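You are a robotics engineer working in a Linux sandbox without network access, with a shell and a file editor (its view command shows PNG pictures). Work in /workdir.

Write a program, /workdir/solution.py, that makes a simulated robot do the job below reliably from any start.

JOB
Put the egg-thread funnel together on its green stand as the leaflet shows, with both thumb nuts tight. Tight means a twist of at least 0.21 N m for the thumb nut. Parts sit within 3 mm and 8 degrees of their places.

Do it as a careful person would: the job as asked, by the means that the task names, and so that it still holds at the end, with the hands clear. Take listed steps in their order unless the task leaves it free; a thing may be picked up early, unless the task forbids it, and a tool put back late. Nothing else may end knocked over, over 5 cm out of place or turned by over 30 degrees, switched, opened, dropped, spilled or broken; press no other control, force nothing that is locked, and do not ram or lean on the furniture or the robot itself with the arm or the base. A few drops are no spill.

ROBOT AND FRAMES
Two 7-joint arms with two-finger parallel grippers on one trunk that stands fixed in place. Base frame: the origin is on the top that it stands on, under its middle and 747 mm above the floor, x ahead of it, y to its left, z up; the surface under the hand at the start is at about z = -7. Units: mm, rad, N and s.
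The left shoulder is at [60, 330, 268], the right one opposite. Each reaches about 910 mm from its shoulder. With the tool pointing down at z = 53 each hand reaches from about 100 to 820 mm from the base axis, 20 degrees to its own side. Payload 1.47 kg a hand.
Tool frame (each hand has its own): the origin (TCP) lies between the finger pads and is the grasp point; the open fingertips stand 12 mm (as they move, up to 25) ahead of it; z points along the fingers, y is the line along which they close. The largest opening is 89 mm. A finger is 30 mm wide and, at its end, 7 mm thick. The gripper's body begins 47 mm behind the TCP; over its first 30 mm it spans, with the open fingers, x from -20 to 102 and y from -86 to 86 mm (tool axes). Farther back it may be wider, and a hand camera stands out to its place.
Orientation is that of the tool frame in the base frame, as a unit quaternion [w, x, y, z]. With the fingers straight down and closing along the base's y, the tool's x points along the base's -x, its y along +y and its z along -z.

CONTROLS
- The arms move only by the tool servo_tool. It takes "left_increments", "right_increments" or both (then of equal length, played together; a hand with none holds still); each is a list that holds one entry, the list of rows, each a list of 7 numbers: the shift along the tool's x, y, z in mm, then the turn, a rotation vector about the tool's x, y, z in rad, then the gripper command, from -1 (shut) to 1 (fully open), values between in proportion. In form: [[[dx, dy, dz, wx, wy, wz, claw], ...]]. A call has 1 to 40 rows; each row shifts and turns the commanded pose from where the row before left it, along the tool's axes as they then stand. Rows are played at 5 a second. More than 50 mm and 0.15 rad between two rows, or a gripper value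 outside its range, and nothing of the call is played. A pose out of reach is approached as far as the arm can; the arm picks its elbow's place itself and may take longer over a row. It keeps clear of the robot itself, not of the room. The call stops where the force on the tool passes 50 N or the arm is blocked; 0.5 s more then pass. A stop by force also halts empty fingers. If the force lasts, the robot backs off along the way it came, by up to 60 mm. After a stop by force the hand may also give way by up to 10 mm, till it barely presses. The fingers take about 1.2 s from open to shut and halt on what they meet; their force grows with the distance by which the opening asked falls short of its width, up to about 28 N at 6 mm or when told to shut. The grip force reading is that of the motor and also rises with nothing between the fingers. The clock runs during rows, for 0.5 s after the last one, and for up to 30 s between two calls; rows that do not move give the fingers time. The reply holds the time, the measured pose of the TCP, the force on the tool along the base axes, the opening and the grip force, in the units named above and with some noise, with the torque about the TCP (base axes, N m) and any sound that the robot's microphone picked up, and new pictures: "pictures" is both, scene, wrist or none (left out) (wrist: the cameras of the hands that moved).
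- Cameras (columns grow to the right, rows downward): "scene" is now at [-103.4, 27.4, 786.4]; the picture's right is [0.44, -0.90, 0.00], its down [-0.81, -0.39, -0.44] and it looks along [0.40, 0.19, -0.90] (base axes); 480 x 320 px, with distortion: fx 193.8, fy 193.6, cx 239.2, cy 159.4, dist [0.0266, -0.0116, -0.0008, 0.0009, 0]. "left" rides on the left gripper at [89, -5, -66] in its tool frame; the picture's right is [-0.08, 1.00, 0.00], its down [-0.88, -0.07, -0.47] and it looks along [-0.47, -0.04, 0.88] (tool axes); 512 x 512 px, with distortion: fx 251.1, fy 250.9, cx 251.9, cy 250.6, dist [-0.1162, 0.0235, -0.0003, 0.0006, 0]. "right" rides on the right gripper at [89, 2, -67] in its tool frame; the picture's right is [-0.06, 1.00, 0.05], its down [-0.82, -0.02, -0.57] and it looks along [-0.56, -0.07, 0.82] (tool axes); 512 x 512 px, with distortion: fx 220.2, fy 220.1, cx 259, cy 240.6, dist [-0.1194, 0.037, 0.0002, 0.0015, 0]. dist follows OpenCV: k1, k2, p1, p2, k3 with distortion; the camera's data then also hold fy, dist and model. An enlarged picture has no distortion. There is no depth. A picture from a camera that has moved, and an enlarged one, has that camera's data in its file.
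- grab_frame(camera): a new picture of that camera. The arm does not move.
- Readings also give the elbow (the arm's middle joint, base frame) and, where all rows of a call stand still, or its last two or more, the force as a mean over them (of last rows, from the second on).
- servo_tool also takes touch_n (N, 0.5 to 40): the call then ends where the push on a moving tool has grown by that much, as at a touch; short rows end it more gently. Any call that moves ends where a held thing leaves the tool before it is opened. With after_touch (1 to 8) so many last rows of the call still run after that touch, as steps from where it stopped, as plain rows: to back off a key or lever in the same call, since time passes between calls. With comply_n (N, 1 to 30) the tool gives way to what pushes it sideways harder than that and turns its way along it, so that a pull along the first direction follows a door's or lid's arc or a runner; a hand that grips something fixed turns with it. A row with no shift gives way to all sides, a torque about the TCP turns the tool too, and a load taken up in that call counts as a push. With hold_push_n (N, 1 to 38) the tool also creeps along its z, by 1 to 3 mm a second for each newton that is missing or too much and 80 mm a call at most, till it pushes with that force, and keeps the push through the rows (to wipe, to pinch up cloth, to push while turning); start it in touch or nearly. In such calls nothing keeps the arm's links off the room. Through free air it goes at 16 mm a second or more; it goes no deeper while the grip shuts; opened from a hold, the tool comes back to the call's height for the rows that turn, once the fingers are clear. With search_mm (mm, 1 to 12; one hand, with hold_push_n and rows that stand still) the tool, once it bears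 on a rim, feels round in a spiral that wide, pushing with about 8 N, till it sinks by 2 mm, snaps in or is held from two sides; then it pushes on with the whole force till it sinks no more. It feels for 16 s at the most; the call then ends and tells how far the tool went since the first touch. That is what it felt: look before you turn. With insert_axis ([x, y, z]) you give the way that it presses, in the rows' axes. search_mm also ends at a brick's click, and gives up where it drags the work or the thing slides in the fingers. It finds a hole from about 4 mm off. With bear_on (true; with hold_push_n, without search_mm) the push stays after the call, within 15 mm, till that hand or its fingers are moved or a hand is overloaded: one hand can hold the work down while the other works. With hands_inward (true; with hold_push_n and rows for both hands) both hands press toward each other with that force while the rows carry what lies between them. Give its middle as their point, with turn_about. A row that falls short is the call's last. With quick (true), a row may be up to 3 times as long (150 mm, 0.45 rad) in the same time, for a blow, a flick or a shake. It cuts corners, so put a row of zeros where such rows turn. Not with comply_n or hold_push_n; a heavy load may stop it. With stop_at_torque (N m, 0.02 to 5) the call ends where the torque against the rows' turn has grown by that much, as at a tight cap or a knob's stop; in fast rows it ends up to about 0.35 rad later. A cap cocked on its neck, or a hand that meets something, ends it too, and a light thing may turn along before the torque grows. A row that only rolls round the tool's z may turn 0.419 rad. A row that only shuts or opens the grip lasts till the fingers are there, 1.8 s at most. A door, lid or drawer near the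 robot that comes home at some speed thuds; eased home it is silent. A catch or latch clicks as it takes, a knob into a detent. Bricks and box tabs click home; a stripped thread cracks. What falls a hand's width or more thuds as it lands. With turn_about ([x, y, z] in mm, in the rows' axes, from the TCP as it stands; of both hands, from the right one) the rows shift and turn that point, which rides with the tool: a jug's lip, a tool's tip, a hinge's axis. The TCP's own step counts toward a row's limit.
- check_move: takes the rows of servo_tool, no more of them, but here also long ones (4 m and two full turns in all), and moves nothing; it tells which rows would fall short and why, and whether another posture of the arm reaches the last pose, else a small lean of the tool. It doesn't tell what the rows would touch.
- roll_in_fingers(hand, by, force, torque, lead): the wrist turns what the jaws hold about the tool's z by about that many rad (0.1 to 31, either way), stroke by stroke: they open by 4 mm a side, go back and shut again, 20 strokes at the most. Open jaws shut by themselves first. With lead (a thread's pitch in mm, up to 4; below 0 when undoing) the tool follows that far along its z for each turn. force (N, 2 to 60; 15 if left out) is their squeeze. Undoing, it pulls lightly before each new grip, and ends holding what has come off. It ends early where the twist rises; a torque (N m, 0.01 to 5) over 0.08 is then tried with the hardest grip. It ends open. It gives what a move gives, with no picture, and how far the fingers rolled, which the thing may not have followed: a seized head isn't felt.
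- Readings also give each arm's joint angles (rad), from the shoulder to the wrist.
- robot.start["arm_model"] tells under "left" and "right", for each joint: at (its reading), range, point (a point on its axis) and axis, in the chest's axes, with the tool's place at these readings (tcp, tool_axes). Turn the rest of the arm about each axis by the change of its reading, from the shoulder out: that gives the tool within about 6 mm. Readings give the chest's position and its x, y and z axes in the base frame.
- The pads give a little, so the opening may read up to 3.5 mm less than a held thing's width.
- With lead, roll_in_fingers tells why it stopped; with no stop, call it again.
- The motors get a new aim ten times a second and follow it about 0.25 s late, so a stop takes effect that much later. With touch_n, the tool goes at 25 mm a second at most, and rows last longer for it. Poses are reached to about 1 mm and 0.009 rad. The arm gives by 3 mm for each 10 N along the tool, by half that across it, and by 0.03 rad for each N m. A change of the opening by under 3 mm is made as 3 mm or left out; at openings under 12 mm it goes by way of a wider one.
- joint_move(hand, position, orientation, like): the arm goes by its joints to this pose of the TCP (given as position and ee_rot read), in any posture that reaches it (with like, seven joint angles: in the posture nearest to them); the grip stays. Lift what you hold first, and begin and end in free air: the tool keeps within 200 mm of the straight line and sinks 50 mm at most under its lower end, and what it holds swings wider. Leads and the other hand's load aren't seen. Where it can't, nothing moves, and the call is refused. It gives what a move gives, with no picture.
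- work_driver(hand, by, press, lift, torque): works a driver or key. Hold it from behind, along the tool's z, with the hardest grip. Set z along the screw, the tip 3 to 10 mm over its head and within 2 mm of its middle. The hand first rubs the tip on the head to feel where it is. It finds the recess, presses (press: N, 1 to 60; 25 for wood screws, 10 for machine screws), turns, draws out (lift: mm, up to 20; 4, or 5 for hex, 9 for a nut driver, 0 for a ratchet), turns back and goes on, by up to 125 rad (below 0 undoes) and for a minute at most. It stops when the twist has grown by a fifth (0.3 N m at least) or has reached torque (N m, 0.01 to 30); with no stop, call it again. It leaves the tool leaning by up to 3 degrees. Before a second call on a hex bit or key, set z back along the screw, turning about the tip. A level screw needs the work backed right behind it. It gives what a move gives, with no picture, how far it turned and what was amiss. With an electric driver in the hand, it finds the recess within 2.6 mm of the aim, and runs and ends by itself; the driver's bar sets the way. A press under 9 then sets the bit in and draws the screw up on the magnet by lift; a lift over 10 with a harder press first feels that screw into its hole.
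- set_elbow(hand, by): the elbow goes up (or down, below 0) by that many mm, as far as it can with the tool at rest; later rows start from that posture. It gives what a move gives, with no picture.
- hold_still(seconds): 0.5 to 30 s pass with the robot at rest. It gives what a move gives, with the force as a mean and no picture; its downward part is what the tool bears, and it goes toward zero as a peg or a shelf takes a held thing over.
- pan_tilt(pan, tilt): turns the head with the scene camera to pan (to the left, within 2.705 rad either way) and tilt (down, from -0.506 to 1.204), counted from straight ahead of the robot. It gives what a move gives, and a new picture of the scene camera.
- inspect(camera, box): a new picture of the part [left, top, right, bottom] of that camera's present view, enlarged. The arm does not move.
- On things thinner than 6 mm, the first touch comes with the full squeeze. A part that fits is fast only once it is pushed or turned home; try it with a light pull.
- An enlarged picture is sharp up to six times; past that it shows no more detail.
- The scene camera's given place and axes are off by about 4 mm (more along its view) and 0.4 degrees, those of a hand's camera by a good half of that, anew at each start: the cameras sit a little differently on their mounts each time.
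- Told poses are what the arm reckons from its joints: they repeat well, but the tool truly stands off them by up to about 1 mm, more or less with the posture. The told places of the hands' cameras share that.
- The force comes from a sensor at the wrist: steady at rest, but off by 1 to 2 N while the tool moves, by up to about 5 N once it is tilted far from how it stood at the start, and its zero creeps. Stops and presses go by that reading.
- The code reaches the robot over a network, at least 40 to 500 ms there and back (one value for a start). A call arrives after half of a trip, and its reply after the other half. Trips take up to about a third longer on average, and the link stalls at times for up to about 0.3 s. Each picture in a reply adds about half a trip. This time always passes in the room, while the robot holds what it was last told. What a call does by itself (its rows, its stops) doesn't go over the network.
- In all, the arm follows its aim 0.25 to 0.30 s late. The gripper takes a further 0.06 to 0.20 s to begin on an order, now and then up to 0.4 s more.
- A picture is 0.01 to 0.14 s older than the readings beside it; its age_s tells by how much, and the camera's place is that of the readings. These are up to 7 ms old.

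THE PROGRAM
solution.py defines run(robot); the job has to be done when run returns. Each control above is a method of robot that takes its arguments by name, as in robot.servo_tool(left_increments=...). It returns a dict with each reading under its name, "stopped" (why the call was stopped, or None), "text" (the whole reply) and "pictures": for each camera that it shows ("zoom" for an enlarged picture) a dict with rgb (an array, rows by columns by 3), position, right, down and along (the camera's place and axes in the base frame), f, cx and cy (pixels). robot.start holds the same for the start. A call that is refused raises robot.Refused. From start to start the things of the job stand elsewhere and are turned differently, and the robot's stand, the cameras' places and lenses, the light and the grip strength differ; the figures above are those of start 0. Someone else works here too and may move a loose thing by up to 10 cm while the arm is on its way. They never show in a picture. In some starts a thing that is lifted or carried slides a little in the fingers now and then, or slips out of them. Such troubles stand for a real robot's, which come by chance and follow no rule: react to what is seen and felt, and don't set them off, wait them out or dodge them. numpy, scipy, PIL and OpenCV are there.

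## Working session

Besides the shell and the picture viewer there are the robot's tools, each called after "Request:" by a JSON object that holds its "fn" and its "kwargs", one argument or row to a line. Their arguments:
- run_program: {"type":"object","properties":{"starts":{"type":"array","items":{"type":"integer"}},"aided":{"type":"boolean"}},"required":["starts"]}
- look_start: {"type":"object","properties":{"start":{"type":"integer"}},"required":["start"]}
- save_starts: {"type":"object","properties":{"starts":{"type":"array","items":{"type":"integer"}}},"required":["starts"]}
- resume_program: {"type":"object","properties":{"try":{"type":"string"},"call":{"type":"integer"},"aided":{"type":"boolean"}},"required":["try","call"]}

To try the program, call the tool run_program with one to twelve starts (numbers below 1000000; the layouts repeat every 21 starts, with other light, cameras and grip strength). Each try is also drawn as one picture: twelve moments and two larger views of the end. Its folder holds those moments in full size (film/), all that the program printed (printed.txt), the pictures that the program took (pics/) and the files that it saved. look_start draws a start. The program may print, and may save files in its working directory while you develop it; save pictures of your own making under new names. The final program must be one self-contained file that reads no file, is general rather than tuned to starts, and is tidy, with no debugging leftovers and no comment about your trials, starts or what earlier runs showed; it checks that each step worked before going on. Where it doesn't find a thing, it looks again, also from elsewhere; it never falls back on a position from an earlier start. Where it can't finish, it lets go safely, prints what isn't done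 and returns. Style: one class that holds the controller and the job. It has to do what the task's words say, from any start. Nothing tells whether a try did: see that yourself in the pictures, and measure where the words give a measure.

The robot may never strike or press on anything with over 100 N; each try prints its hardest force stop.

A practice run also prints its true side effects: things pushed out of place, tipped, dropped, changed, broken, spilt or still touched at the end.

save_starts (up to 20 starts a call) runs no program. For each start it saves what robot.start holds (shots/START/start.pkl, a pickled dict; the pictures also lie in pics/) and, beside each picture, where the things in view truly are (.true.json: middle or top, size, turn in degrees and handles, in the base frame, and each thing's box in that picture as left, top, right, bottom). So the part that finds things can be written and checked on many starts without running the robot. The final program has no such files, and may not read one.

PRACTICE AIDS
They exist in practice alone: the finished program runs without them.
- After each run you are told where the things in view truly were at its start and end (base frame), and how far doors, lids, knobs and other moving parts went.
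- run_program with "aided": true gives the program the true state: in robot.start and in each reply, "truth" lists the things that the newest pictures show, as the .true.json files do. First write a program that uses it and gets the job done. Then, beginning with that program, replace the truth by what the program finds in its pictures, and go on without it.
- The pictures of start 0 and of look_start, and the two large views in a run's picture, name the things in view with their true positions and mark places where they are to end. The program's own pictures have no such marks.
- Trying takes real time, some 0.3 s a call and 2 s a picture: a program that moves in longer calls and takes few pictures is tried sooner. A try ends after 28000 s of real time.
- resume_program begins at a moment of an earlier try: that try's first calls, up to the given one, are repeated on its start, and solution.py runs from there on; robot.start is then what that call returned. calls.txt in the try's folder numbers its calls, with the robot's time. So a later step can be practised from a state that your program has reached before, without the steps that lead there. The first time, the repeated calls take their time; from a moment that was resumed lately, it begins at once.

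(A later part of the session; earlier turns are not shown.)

View /tmp/a.png

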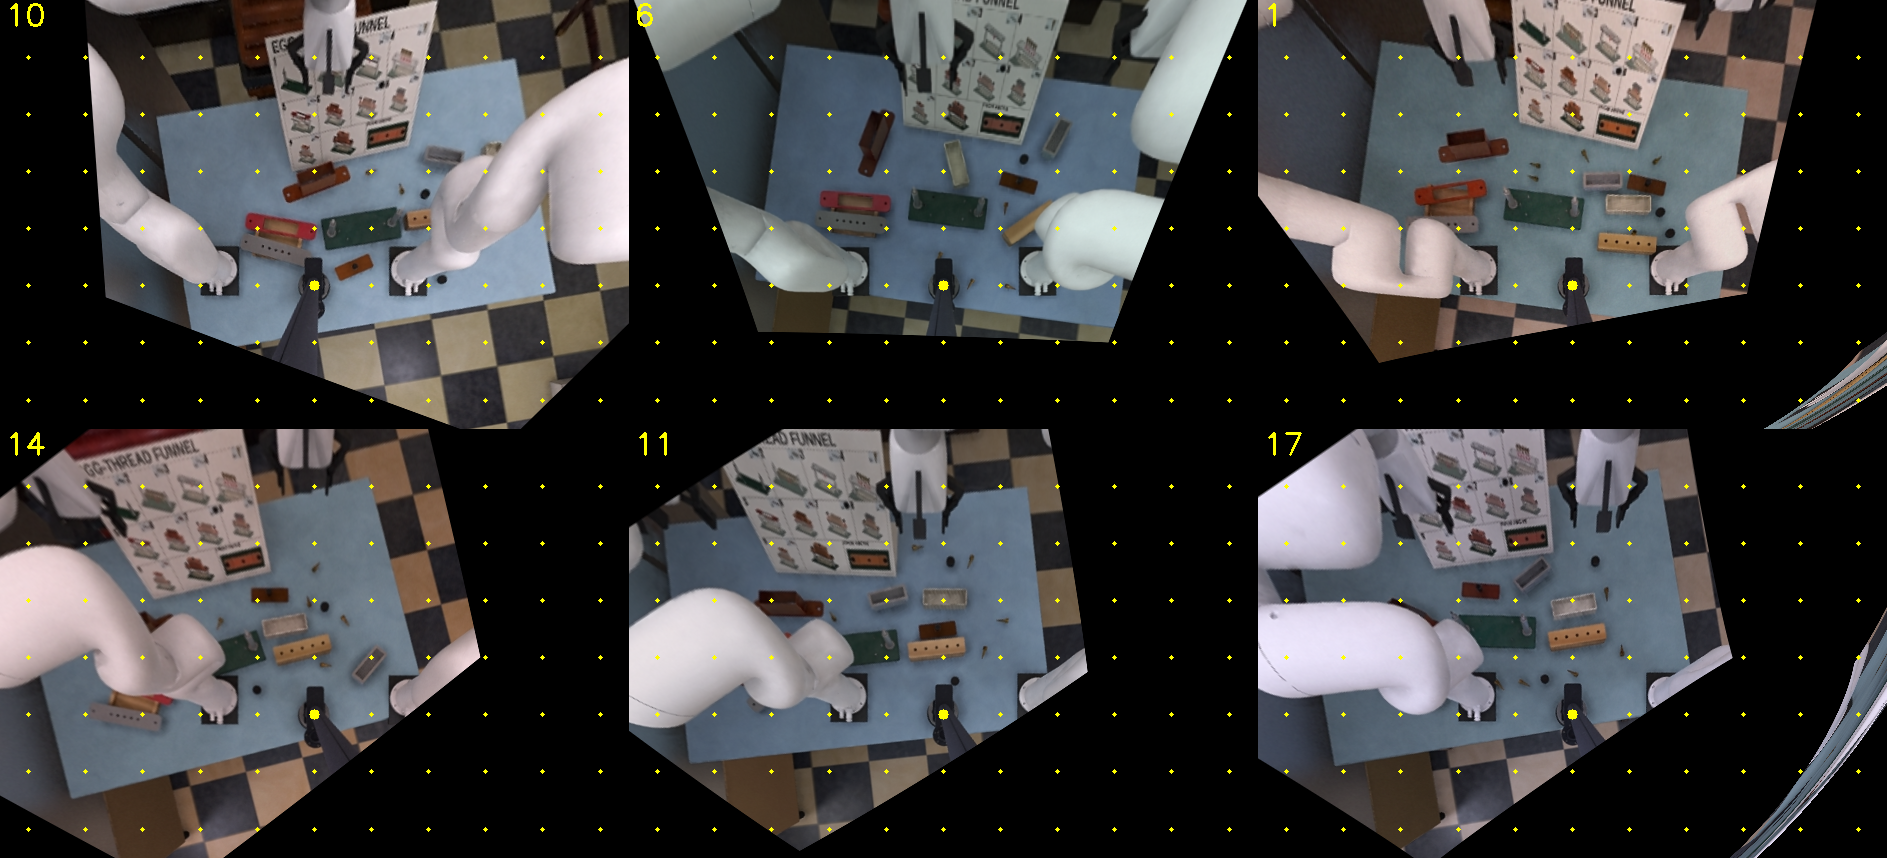

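View /tmp/b.png

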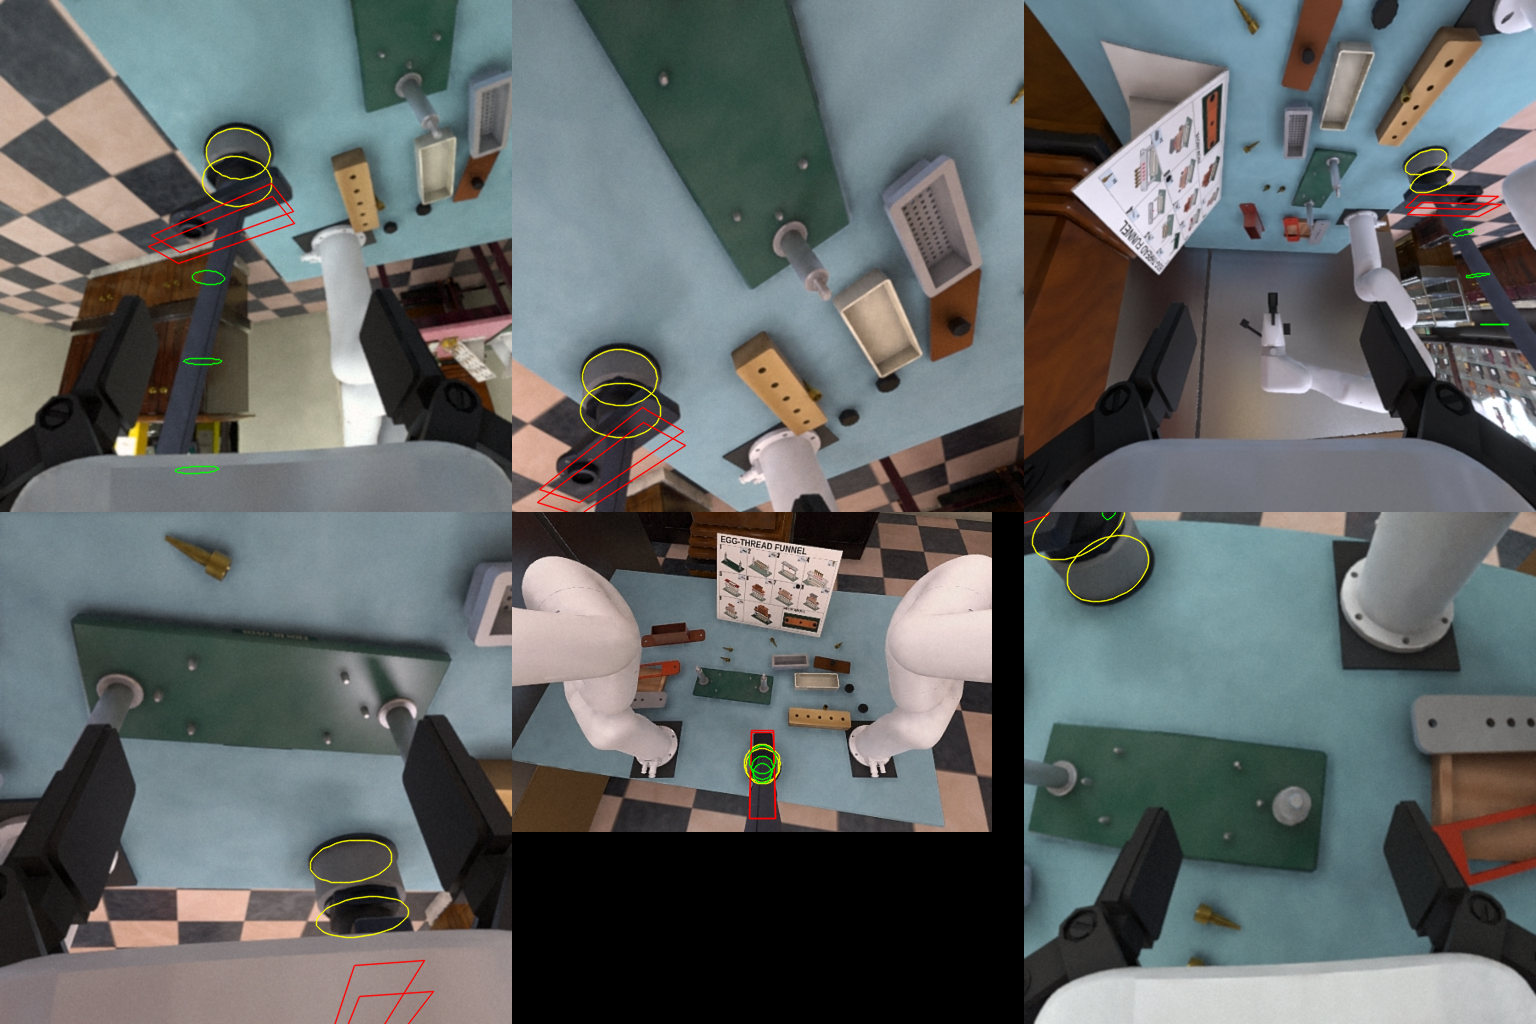

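```bash
cd /workdir; ls -la . dev runs; cat dev/base.py; cat dev/kin.py
```

```text
.:
total 48
drwxr-xr-x  7 agent agent 4096 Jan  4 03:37 .
drwxr-xr-x 22 root  root  4096 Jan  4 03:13 ..
drwxr-xr-x  2 agent agent 4096 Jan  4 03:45 dev
-rw-r--r--  1 agent agent  540 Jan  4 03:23 mont.py
drwxr-xr-x  2 agent agent 4096 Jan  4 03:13 pics
drwxr-xr-x  8 agent agent 4096 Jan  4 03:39 runs
drwxr-xr-x 42 agent agent 4096 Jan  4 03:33 shots
-rw-r--r--  1 agent agent 8607 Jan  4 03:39 solution.py
drwxr-xr-x  3 agent agent 4096 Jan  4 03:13 start0

dev:
total 64
drwxr-xr-x 2 agent agent 4096 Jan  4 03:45 .
drwxr-xr-x 7 agent agent 4096 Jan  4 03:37 ..
-rw-r--r-- 1 agent agent 3826 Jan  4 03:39 base.py
-rw-r--r-- 1 agent agent 6577 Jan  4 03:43 dims.py
-rw-r--r-- 1 agent agent 1328 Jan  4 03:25 e1.py
-rw-r--r-- 1 agent agent 1981 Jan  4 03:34 e2.py
-rw-r--r-- 1 agent agent 1938 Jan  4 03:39 e3.py
-rw-r--r-- 1 agent agent 3492 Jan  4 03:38 kin.py
-rw-r--r-- 1 agent agent 1722 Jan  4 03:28 layouts.py
-rw-r--r-- 1 agent agent 1515 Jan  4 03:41 meas.py
-rw-r--r-- 1 agent agent 1380 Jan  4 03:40 t1.py
-rw-r--r-- 1 agent agent 1852 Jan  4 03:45 t2.py
-rw-r--r-- 1 agent agent 1480 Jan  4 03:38 util.py
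-rw-r--r-- 1 agent agent 7881 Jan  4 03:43 vis.py

runs:
total 32
drwxr-xr-x 8 agent agent 4096 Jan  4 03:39 .
drwxr-xr-x 7 agent agent 4096 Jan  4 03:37 ..
drwxr-xr-x 3 agent agent 4096 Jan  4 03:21 002_start1
drwxr-xr-x 4 agent agent 4096 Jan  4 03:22 003_start1
drwxr-xr-x 4 agent agent 4096 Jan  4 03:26 004_start1
drwxr-xr-x 4 agent agent 4096 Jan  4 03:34 006_start1
drwxr-xr-x 4 agent agent 4096 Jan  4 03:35 007_start1
drwxr-xr-x 4 agent agent 4096 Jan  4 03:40 008_start1
import numpy as np, time
from scipy.spatial.transform import Rotation as Rot
np.set_printoptions(precision=2,suppress=True,linewidth=200)
def qR(q): return Rot.from_quat([q[1],q[2],q[3],q[0]]).as_matrix()
def Rq(R):
    q=Rot.from_matrix(R).as_quat(); return [float(q[3]),float(q[0]),float(q[1]),float(q[2])]
def Rz(a): return Rot.from_rotvec([0,0,a]).as_matrix()
def Ry(a): return Rot.from_rotvec([0,a,0]).as_matrix()
def down(yaw,pitch=0):
    # yaw: direction of tool x (camera side) in degrees; pitch>0: camera up
    return Rz(np.radians(yaw))@np.diag([1.,-1,-1])@Ry(np.radians(pitch))
class B:
    def __init__(s,robot):
        s.r=robot; s.st=dict(robot.start); s.claw={'left':1.,'right':1.}
    def upd(s,r):
        s.st.update(r); return r
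    def pose(s,h): return np.array(s.st[h+'_position'],float), qR(s.st[h+'_ee_rot'])
    def rows(s,h,p,R,step=40,rot=0.14,claw=None):
        p0,R0=s.pose(h)
        if claw is not None: s.claw[h]=claw
        w=Rot.from_matrix(R0.T@R).as_rotvec(); d=np.array(p,float)-p0
        n=max(1,int(np.ceil(max(np.linalg.norm(d)/step,np.linalg.norm(w)/rot))))
        out=[];Rc=R0
        for i in range(n):
            out.append([*map(float,Rc.T@d/n),*map(float,w/n),float(s.claw[h])]); Rc=Rc@Rot.from_rotvec(w/n).as_matrix()
        return out
    def move(s,h,p,R,step=40,rot=0.14,claw=None,**k):
        rows=s.rows(h,p,R,step,rot,claw)
        for i in range(0,len(rows),40):
            r=s.upd(s.r.servo_tool(**{h+'_increments':[rows[i:i+40]]},**k))
            if r['stopped']: break
        p1,R1=s.pose(h)
        print('move',h,np.array(p),'err',p1-p,np.round(np.degrees(Rot.from_matrix(R1@R.T).as_rotvec()),2),r['stopped'],'q',np.array(r[h+'_joint angles']),'F',r[h+'_ft_force'],'w',r[h+'_grip_width'],'t',r['clock'])
        return r
    def grip(s,h,c):
        s.claw[h]=c
        r=s.upd(s.r.servo_tool(**{h+'_increments':[[[0,0,0,0,0,0,float(c)]]]}))
        print('grip',h,c,r[h+'_grip_width'],r[h+'_finger_force'],r[h+'_ft_force'],r['clock']); return r
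    def frame(s,c):
        r=s.r.grab_frame(camera=c); return r['pictures'][c]
    def proj(s,pic,P):
        P=np.atleast_2d(P)-pic['position']
        x,y,z=P@pic['right'],P@pic['down'],P@pic['along']
        x,y=x/z,y/z
        if 'dist' in pic:
            k1,k2,p1,p2,k3=pic['dist']; r2=x*x+y*y; g=1+k1*r2+k2*r2*r2
            x,y=x*g+2*p1*x*y+p2*(r2+2*x*x),y*g+p1*(r2+2*y*y)+2*p2*x*y
        return np.c_[pic['f']*x+pic['cx'],pic.get('fy',pic['f'])*y+pic['cy']]
    def zoom(s,c,pic,P,rad):
        u=s.proj(pic,P)[0]; d=(np.array(P)-pic['position'])@pic['along']; k=rad*pic['f']/d
        H,W=pic['rgb'].shape[:2]
        box=[int(max(0,u[0]-k)),int(max(0,u[1]-k)),int(min(W,u[0]+k)),int(min(H,u[1]+k))]
        if d<0 or box[2]-box[0]<8 or box[3]-box[1]<8: print('zoom out of view',P); return None
        r=s.r.inspect(camera=c,box=box); print('zoom',box,r['text']); return r['pictures']['zoom']
    def geo(s,h): return arm_geometry(s.r.start['arm_model'][h],np.array([0,0,268.]))
    def jm(s,h,p,R,q7=None):
        g=s.geo(h); T=np.eye(4); T[:3,:3]=R; T[:3,3]=p
        Q=inverse(g,T,240); a,E,W,_=forward(g,Q)
        m=np.minimum(Q-g['range'][:,0],g['range'][:,1]-Q)
        c=Q[:,2]**2+0.3*Q[:,4]**2+10*(np.maximum(0.3-m,0)**2).sum(1)
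        q=Q[np.argmin(c)]
        return s.jq(h,q)
    def jq(s,h,q):
        T=forward(s.geo(h),np.array(q,float))[3][0]; t=time.time(); c=s.st['clock']
        try: r=s.upd(s.r.joint_move(hand=h,position=T[:3,3].tolist(),orientation=Rq(T[:3,:3]),like=list(map(float,q))))
        except s.r.Refused as e: print('refused',h,T[:3,3],np.array(q),e); return
        print('jm',h,T[:3,3],np.array(q),'dq',np.array(r[h+'_joint angles'])-q,'dp',np.array(r[h+'_position'])-T[:3,3],r['stopped'],'sim %.1f real %.1f'%(r['clock']-c,time.time()-t))
        return r
import numpy as np
def unit(v): return v/np.maximum(np.linalg.norm(v,axis=-1,keepdims=True),1e-9)
def dot(a,b): return np.sum(a*b,axis=-1)
def wrap(a): return (a+np.pi)%(2*np.pi)-np.pi
def cross(a,b):
    return np.stack([a[...,1]*b[...,2]-a[...,2]*b[...,1],a[...,2]*b[...,0]-a[...,0]*b[...,2],a[...,0]*b[...,1]-a[...,1]*b[...,0]],-1)
def twist(before,axis,after): return np.arctan2(dot(cross(axis,before),after),dot(before,after))
def spin(v,axis,a): return np.cos(a)[...,None]*v+np.sin(a)[...,None]*cross(axis,v)
def arm_geometry(model,chest):
    P=np.array(model['point'])+chest; A=unit(np.array(model['axis'])); tool=np.array(model['tool_axes']); tcp=np.array(model['tcp'])+chest
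    ax=np.vstack([[1,0,0],A,tool[0]])
    g=dict(shoulder=P[0],first=A[0],zero=np.array(model['at'])-twist(ax[:-2],ax[1:-1],ax[2:]),range=np.array(model['range']))
    g['upper']=np.array([A[2],cross(A[2],A[3])])@(P[3]-P[0])
    g['fore']=np.array([A[4],cross(A[4],A[3])])@(P[4]-P[3])
    g['hand']=np.array([A[6],cross(A[6],A[5])])@(tcp-P[4])
    g['sign']=np.sign(A[6]@tool[2])
    q=np.zeros((200,7)); q[:,3]=np.linspace(0.42,g['range'][3,1],200)
    a,E,W,_=forward(g,q)
    d=W-g['shoulder']; u=unit(d); v=cross(a[4],u)
    g['table']=np.array([np.linalg.norm(d,axis=1),dot(a[3],u),dot(a[3],v),dot(a[5],u),dot(a[5],v)])[:,::-1]
    return g
def forward(g,q):
    q=np.atleast_2d(q); th=q-g['zero']
    a=[np.tile([1.,0,0],(len(q),1)),np.tile(g['first'],(len(q),1))]
    for i in range(7): a.append(spin(a[i],a[i+1],th[:,i]))
    E=g['shoulder']+g['upper'][0]*a[3]+g['upper'][1]*cross(a[3],a[4])
    W=E+g['fore'][0]*a[5]+g['fore'][1]*cross(a[5],a[4])
    T=np.tile(np.eye(4),(len(q),1,1)); z=g['sign']*a[7]
    T[:,:3,0],T[:,:3,1],T[:,:3,2]=a[8],cross(z,a[8]),z
    T[:,:3,3]=W+g['hand'][0]*a[7]+g['hand'][1]*cross(a[7],a[6])
    return a,E,W,T
def inverse(g,T,n=90):
    q7=np.linspace(*g['range'][6],n)
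    a8,a7=np.tile(T[:3,0],(n,1)),np.tile(g['sign']*T[:3,2],(n,1))
    a6=spin(a8,a7,g['zero'][6]-q7)
    d=T[:3,3]-g['hand'][0]*a7-g['hand'][1]*cross(a7,a6)-g['shoulder']
    r=np.linalg.norm(d,axis=1); u=unit(d); tb=g['table']
    ga,de,al,be=(np.interp(r,tb[0],t) for t in tb[1:])
    side=a6-dot(a6,u)[:,None]*u
    c=-al*dot(u,a6)/(be*np.linalg.norm(side,axis=1)+1e-9)
    ok=(r>tb[0,0])&(r<tb[0,-1])&(np.abs(c)<1)
    out=[]
    for s in (1,-1):
        v=spin(unit(side),u,s*np.arccos(np.clip(c,-1,1)))
        a3=ga[:,None]*u+de[:,None]*v; a5=al[:,None]*u+be[:,None]*v; a1=np.tile(g['first'],(n,1))
        for t in (1,-1):
            ax=np.stack([np.tile([1.,0,0],(n,1)),a1,t*unit(cross(a1,a3)),a3,cross(u,v),a5,a6,a7,a8],1)[ok]
            q=twist(ax[:,:-2],ax[:,1:-1],ax[:,2:])+g['zero']; mid=g['range'].mean(1)
            out.append(wrap(q-mid)+mid)
    q=np.vstack(out)
    return q[np.all((q>g['range'][:,0])&(q<g['range'][:,1]),1)]
if __name__=='__main__':
    import pickle,time
    from scipy.spatial.transform import Rotation as Rot
    np.set_printoptions(precision=3,suppress=True,linewidth=200)
    for s in (0,1,10):
        st=pickle.load(open(f'/workdir/shots/{s}/start.pkl','rb'))
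        for h in ('left','right'):
            g=arm_geometry(st['arm_model'][h],np.array([0,0,268.]))
            q=np.array(st[h+'_joint angles']); a,E,W,T=forward(g,q)
            t=time.time();Q=inverse(g,T[0]); t=time.time()-t
            print(h,T[0,:3,3]-st[h+'_position'],E-st[h+'_elbow'],len(Q),np.abs(forward(g,Q)[3]-T).max(),np.abs(Q-q).max(1).min(),t,g['table'][0,[0,1,-2,-1]])
```

```bash
cd /workdir; cat dev/vis.py; cat dev/util.py; cat dev/layouts.py; cat dev/t1.py
```

```text
import numpy as np, cv2
from collections import namedtuple
from scipy.spatial.transform import Rotation
from kin import unit, dot, cross, wrap

Band = namedtuple("Band", "length width corner z0 z1 x y grow hollow drawn", defaults=(0, 0, 0, False, "01s"))

def disc(diameter, z0, z1, **more):
    return Band(diameter, diameter, diameter / 2, z0, z1, **more)

def pose(position=(0, 0, 0), turn=(0, 0, 0)):
    T = np.eye(4)
    T[:3, :3] = Rotation.from_rotvec(turn).as_matrix()
    T[:3, 3] = position
    return T

def placed(T, points):
    return points @ T[:3, :3].T + T[:3, 3]

def local(T, points):
    return (points - T[:3, 3]) @ T[:3, :3]

def band_distance(b, p):
    z = p[..., 2]
    grow = b.grow * np.clip((z - b.z0) / (b.z1 - b.z0), 0, 1) if b.grow else 0
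    dx = np.abs(p[..., 0] - b.x) - b.length / 2 + b.corner
    dy = np.abs(p[..., 1] - b.y) - b.width / 2 + b.corner
    side = np.hypot(np.maximum(dx, 0), np.maximum(dy, 0)) + np.minimum(np.maximum(dx, dy), 0) - b.corner - grow
    ends = np.maximum(b.z0 - z, z - b.z1)
    return np.hypot(np.maximum(side, 0), np.maximum(ends, 0)) + np.minimum(np.maximum(side, ends), 0)

def inside(shape, p, depth=0.3):
    solid = np.zeros(p.shape[:-1], bool)
    for b in shape:
        if not b.hollow:
            solid |= band_distance(b, p) < -depth
    for b in shape:
        if b.hollow:
            solid &= band_distance(b, p) > depth
    return solid

def hidden(shape, points, eye):
    reach = max(max(b.length / 2 + abs(b.x), b.z1 - b.z0) for b in shape) * 2
    steps = np.r_[np.arange(0.7, 10, 0.9), np.arange(10, min(reach, 200), 2.5)]
    way = eye - points
    span = np.linalg.norm(way, axis=1)[:, None]
    return (inside(shape, points[:, None] + steps[:, None] * (way / span)[:, None]) & (steps < span)).any(1)

def rim(b, step):
    """Points round a band at its z0, with their outward normals."""
    a, c = b.length / 2 - b.corner, b.width / 2 - b.corner
    points, normals = [], []
    for k, (sx, sy) in enumerate(((1, 1), (-1, 1), (-1, -1), (1, -1))):
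        n = int(np.ceil(np.pi / 2 * b.corner / step)) if a or c else max(5, int(np.pi / 2 * b.corner / step))
        angle = (k + (np.arange(n) + 0.5) / max(n, 1)) * np.pi / 2
        arc = np.c_[np.cos(angle), np.sin(angle)]
        points.append([sx * a, sy * c] + b.corner * arc), normals.append(arc)
        out = np.array([(0, 1), (-1, 0), (0, -1), (1, 0)][k], float)
        half = c if k % 2 else a
        n = int(2 * half / step)
        t = ((np.arange(n) + 0.5) / max(n, 1) * 2 - 1) * half
        points.append(out * [b.length / 2, b.width / 2] + t[:, None] * out[::-1]), normals.append(np.tile(out, (n, 1)))
    points, normals = np.vstack(points) + [b.x, b.y], np.vstack(normals)
    return np.c_[points, np.full(len(points), b.z0)], np.c_[normals, np.zeros(len(points))]

def edges(shape, eye, step, pixel):
    """Points on the edges of a shape that face the eye: points, tangents, index of the band."""
    out = []
    up = np.array([0, 0, 1.0])
    for i, b in enumerate(shape):
        low, normal = rim(b, step)
        rise = b.grow * normal + (b.z1 - b.z0) * up
        wall = (normal - up * b.grow / (b.z1 - b.z0)) * (-1 if b.hollow else 1)
        wall_seen = dot(wall, eye - low) > 0
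        tangent = cross(up + 0 * normal, normal)
        apart = np.abs(dot(rise, unit(cross(tangent, eye - low)))) > 3 * pixel
        for end, points, face_seen in (("0", low, eye[2] < b.z0), ("1", low + rise, eye[2] > b.z1)):
            if end in b.drawn:
                keep = (wall_seen != face_seen) | (wall_seen & (apart | b.hollow))
                out.append((points[keep], tangent[keep], np.full(keep.sum(), i)))
        away = eye[:2] - [b.x, b.y]
        lean = (b.corner + b.grow * (eye[2] - b.z0) / (b.z1 - b.z0)) / np.linalg.norm(away)
        if "s" in b.drawn and b.length == b.width == 2 * b.corner and not b.hollow and abs(lean) < 1:
            n = max(2, int((b.z1 - b.z0) / step))
            t = ((np.arange(n) + 0.5) / n)[:, None]
            for angle in np.arctan2(away[1], away[0]) + np.array([1, -1]) * np.arccos(lean):
                normal = np.array([np.cos(angle), np.sin(angle), 0])
                rise = b.grow * normal + (b.z1 - b.z0) * up
                out.append(([b.x, b.y, b.z0] + b.corner * normal + t * rise, np.tile(unit(rise), (n, 1)), np.full(n, i)))
    return [np.concatenate(part) for part in zip(*out)]

def project(view, points):
    """Pixels and depths of points given in the camera's frame."""
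    z = np.maximum(points[..., 2], 1e-3)
    x, y = points[..., 0] / z, points[..., 1] / z
    if view["dist"] is not None:
        k1, k2, p1, p2, _ = view["dist"]
        r2 = np.minimum(x * x + y * y, 2.2)
        gain = 1 + k1 * r2 + k2 * r2 * r2
        x, y = x * gain + 2 * p1 * x * y + p2 * (r2 + 2 * x * x), y * gain + p1 * (r2 + 2 * y * y) + 2 * p2 * x * y
    return np.stack([view["fx"] * x + view["cx"], view["fy"] * y + view["cy"]], -1)

def pixels(view, points):
    return project(view, local(view["eye"], points))

def sample(image, uv):
    uv = uv.astype(np.float32)
    return cv2.remap(image, uv[..., 0], uv[..., 1], cv2.INTER_LINEAR, borderMode=cv2.BORDER_REPLICATE)

def make_view(picture, mount_error=np.eye(4)):
    told = np.eye(4)
    told[:3, :3] = Rotation.from_matrix(np.c_[picture["right"], picture["down"], picture["along"]]).as_matrix()
    told[:3, 3] = picture["position"]
    rgb = np.asarray(picture["rgb"], np.float32)
    return dict(told=told, eye=told @ mount_error, fx=picture["f"], fy=picture.get("fy", picture["f"]), cx=picture["cx"], cy=picture["cy"],
                dist=picture.get("dist"), tone=cv2.GaussianBlur(np.log(rgb + 25), (0, 0), 0.8), screens=[])

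def in_picture(view, uv, margin=2):
    h, w = view["tone"].shape[:2]
    return (uv[..., 0] > margin) & (uv[..., 0] < w - 1 - margin) & (uv[..., 1] > margin) & (uv[..., 1] < h - 1 - margin)

def visible_edges(view, shape, T):
    eye = local(T, view["eye"][:3, 3])
    pixel = np.linalg.norm(eye) / view["fx"]
    size = max(max(b.length for b in shape), max(b.z1 for b in shape))
    points, tangents, band = edges(shape, eye, max(size / 70, 2.5 * pixel), pixel)
    keep = in_picture(view, pixels(view, placed(T, points)), 4)
    keep[keep] = ~hidden(shape, points[keep], eye)
    for other, where in view["screens"]:
        keep[keep] = ~hidden(other, local(where, placed(T, points[keep])), local(where, view["eye"][:3, 3]))
    return points[keep], tangents[keep], band[keep]

def find_edges(view, points, tangents, reach, count=4):
    """The strongest steps in colour across each edge point: its pixel, the normal, their offsets and strengths."""
    uv = pixels(view, points)
    along = unit(pixels(view, points + 0.2 * tangents) - uv)
    normal = along[:, ::-1] * [1, -1]
    t = np.arange(-reach - 1.5, reach + 1.6, 0.5)
    grid = uv[:, None] + t[:, None] * normal[:, None]
    profile = sum(sample(view["tone"], grid + s * along[:, None]) for s in (-1.2, 0, 1.2)) / 3
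    slope = np.linalg.norm(profile[:, 2:] - profile[:, :-2], axis=2)
    a, b, c = slope[:, :-2], slope[:, 1:-1], slope[:, 2:]
    strength = np.where((b > a) & (b >= c), b, 0)
    offset = t[2:-2] + 0.25 * (a - c) / np.minimum(a - 2 * b + c, -1e-9)
    best = np.argsort(-strength, axis=1)[:, :count]
    return uv, normal, np.take_along_axis(offset, best, 1), np.take_along_axis(strength, best, 1)

def match(found, uv, spread):
    """Residuals and weights of the edge points, now at uv, against their likeliest steps."""
    start, normal, offset, strength = found
    residual = dot(uv - start, normal)[:, None] - offset
    weight = strength ** 2 / (strength ** 2 + 0.05 ** 2) * np.exp(-0.5 * (residual / spread) ** 2)
    best = np.argmax(weight * np.sqrt(strength), axis=1)[:, None]
    return np.take_along_axis(residual, best, 1)[:, 0], np.take_along_axis(weight, best, 1)[:, 0]
import json,numpy as np,cv2,pickle
np.set_printoptions(precision=2,suppress=True,linewidth=200)
def load(path):
    d=json.load(open(path.replace('.png','.json')))
    p={k:(np.array(v,float) if isinstance(v,list) else v) for k,v in d.items()}
    p['rgb']=cv2.imread(path)[:,:,::-1].copy(); return p
def proj(pic,P):
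    P=np.atleast_2d(P)-pic['position']
    x,y,z=P@pic['right'],P@pic['down'],P@pic['along']
    x,y=x/z,y/z
    if 'dist' in pic:
        k1,k2,p1,p2,k3=pic['dist']; r2=x*x+y*y; g=1+k1*r2+k2*r2*r2
        x,y=x*g+2*p1*x*y+p2*(r2+2*x*x),y*g+p1*(r2+2*y*y)+2*p2*x*y
    return np.c_[pic['f']*x+pic['cx'],pic.get('fy',pic['f'])*y+pic['cy']],z
def ray(pic,uv):
    uv=np.atleast_2d(uv).astype(float)
    K=np.array([[pic['f'],0,pic['cx']],[0,pic.get('fy',pic['f']),pic['cy']],[0,0,1]])
    n=cv2.undistortPointsIter(uv[:,None],K,np.array(pic.get('dist',np.zeros(5))),None,None,(3,30,1e-6))[:,0]
    return n[:,:1]*pic['right']+n[:,1:]*pic['down']+pic['along']
def onz(pic,uv,z):
    d=ray(pic,uv); return pic['position']+d*((z-pic['position'][2])/d[:,2:])
def ball(im,pic,c,r,sc=1,col=(0,0,255)):
    v=c-pic['position']; d=np.linalg.norm(v); v=v/d
    if d<=r or v@pic['along']<0.3: return
    a=np.cross(v,[0.3,0.5,1]); a/=np.linalg.norm(a); b=np.cross(v,a); t=np.linspace(0,2*np.pi,30)[:,None]
    u,z=proj(pic,c+r/np.sqrt(1-(r/d)**2)*(np.cos(t)*a+np.sin(t)*b))
    if z.min()>0: cv2.polylines(im,[np.round((u+.5)*sc-.5).astype(np.int32)],True,col,1,cv2.LINE_AA)
import json,numpy as np,cv2,pickle
def things(s):
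    T={}
    for c in ('scene','left','right'):
        for t in json.load(open(f'/workdir/shots/{s}/pics/000_{c}.true.json'))['things']: T[(t['name'],tuple(t['centre']))]=t
    return list(T.values())
if __name__=='__main__':
    ims=[]
    col={'drip pan':(150,200,220),'spout plate':(130,130,130),'gasket':(0,0,255),'copper funnel':(30,80,160),'brass spout':(0,160,160),'yolk sieve':(200,100,100),'funnel lid':(0,100,220),'thumb nut':(0,0,0),'leaflet':(200,0,200),'plate rest':(100,160,200),'spout rack':(80,180,240),'funnel stand':(0,120,0)}
    for s in range(20):
        im=np.full((300,480,3),255,np.uint8); k=0.3
        f=lambda p:(int((240-p[1]*k)*16),int((255-p[0]*k)*16))
        for y in (330,-330): cv2.circle(im,f((60,y)),int(63*k*16),(0,0,0),1,cv2.LINE_AA,4)
        cv2.circle(im,f((-60,0)),int(55*k*16),(0,0,0),1,cv2.LINE_AA,4)
        hard=[]
        for t in things(s):
            a=np.radians(t['yaw']);R=np.array([[np.cos(a),-np.sin(a)],[np.sin(a),np.cos(a)]])
            L,W=t['size'][:2]
            if t['name']=='brass spout': L,W=24,24
            P=np.array([[L,W],[L,-W],[-L,-W],[-L,W]])/2@R.T+t['centre'][:2]
            cv2.polylines(im,[np.array([f(p) for p in P])],True,col[t['name']],1,cv2.LINE_AA,4)
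            c=np.array(t['centre'][:2]); d=[np.hypot(*(c-[60,y])) for y in(330,-330)]
            if min(d)<200 or np.hypot(*(c-[-60,0]))<180: hard.append((t['name'],t['centre'][:2],int(d[0]),int(d[1])))
        print(s,hard)
        cv2.putText(im,str(s),(5,20),0,0.7,(0,0,0),2); cv2.rectangle(im,(0,0),(479,299),(0,0,0))
        ims.append(im)
    cv2.imwrite('/tmp/a.png',np.vstack([np.hstack(ims[i:i+4]) for i in range(0,20,4)]))
import sys; sys.path.insert(0,'/workdir/dev')
from util import *; from kin import *
def links(g,q):
    a,E,W,T=forward(g,q); S=g['shoulder']+0*E; s=g['sign']; z=np.array([0,0,1.])
    up=s*a[3]; fo=s*a[5]; tz=s*a[7]; F=T[:,:3,3]-150*tz; a2,a4,a6=s*a[2],s*a[4],s*a[6]
    return [(S-260*z,50),(S-200*z,48),(S-140*z,48),(S-70*z,50),(S,52),(S+45*a2,52),(S+85*a2,50),(S+85*a2+60*up,48),(S+50*a2+120*up,48),(S+180*up,48),(S+235*up,48),
     (E,50),(E-40*a4,48),(E-80*a4,46),(W-290*fo-75*a4+0.5*(E-(W-342.5*fo)),46),(W-230*fo-40*a4,45),(W-170*fo,43),(W-110*fo+15*a6,43),(W-55*fo+45*a6,42),(W+55*a6,42),(W,42),
     (F-97*tz,44),(F-50*tz,42),(F-5*tz,40)]
ims=[]
st0=pickle.load(open(f'/workdir/shots/1/start.pkl','rb'))
for k,(c,pic,st) in pickle.load(open('/workdir/runs/008_start1/e3.pkl','rb')).items():
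    im=cv2.resize(pic['rgb'][:,:,::-1],None,fx=1.3,fy=1.3,interpolation=cv2.INTER_CUBIC)
    pic=dict(pic); 
    for h in ('left','right'):
        if h==c: continue
        g=arm_geometry(st0['arm_model'][h],np.array([0,0,268.]))
        for cc,r in links(g,np.array(st[h+'_joint angles'])):
            v=unit(cc[0]-pic['position'])
            if v@pic['along']>0.6: ball(im,pic,cc[0],r,1.3)
    M=np.zeros((666,666,3),np.uint8); M[:im.shape[0],:im.shape[1]]=im; ims.append(M)
cv2.imwrite('/tmp/a.png',np.vstack([np.hstack([ims[0],ims[1],ims[5]])[:420],np.hstack(ims[2:5])]))
```

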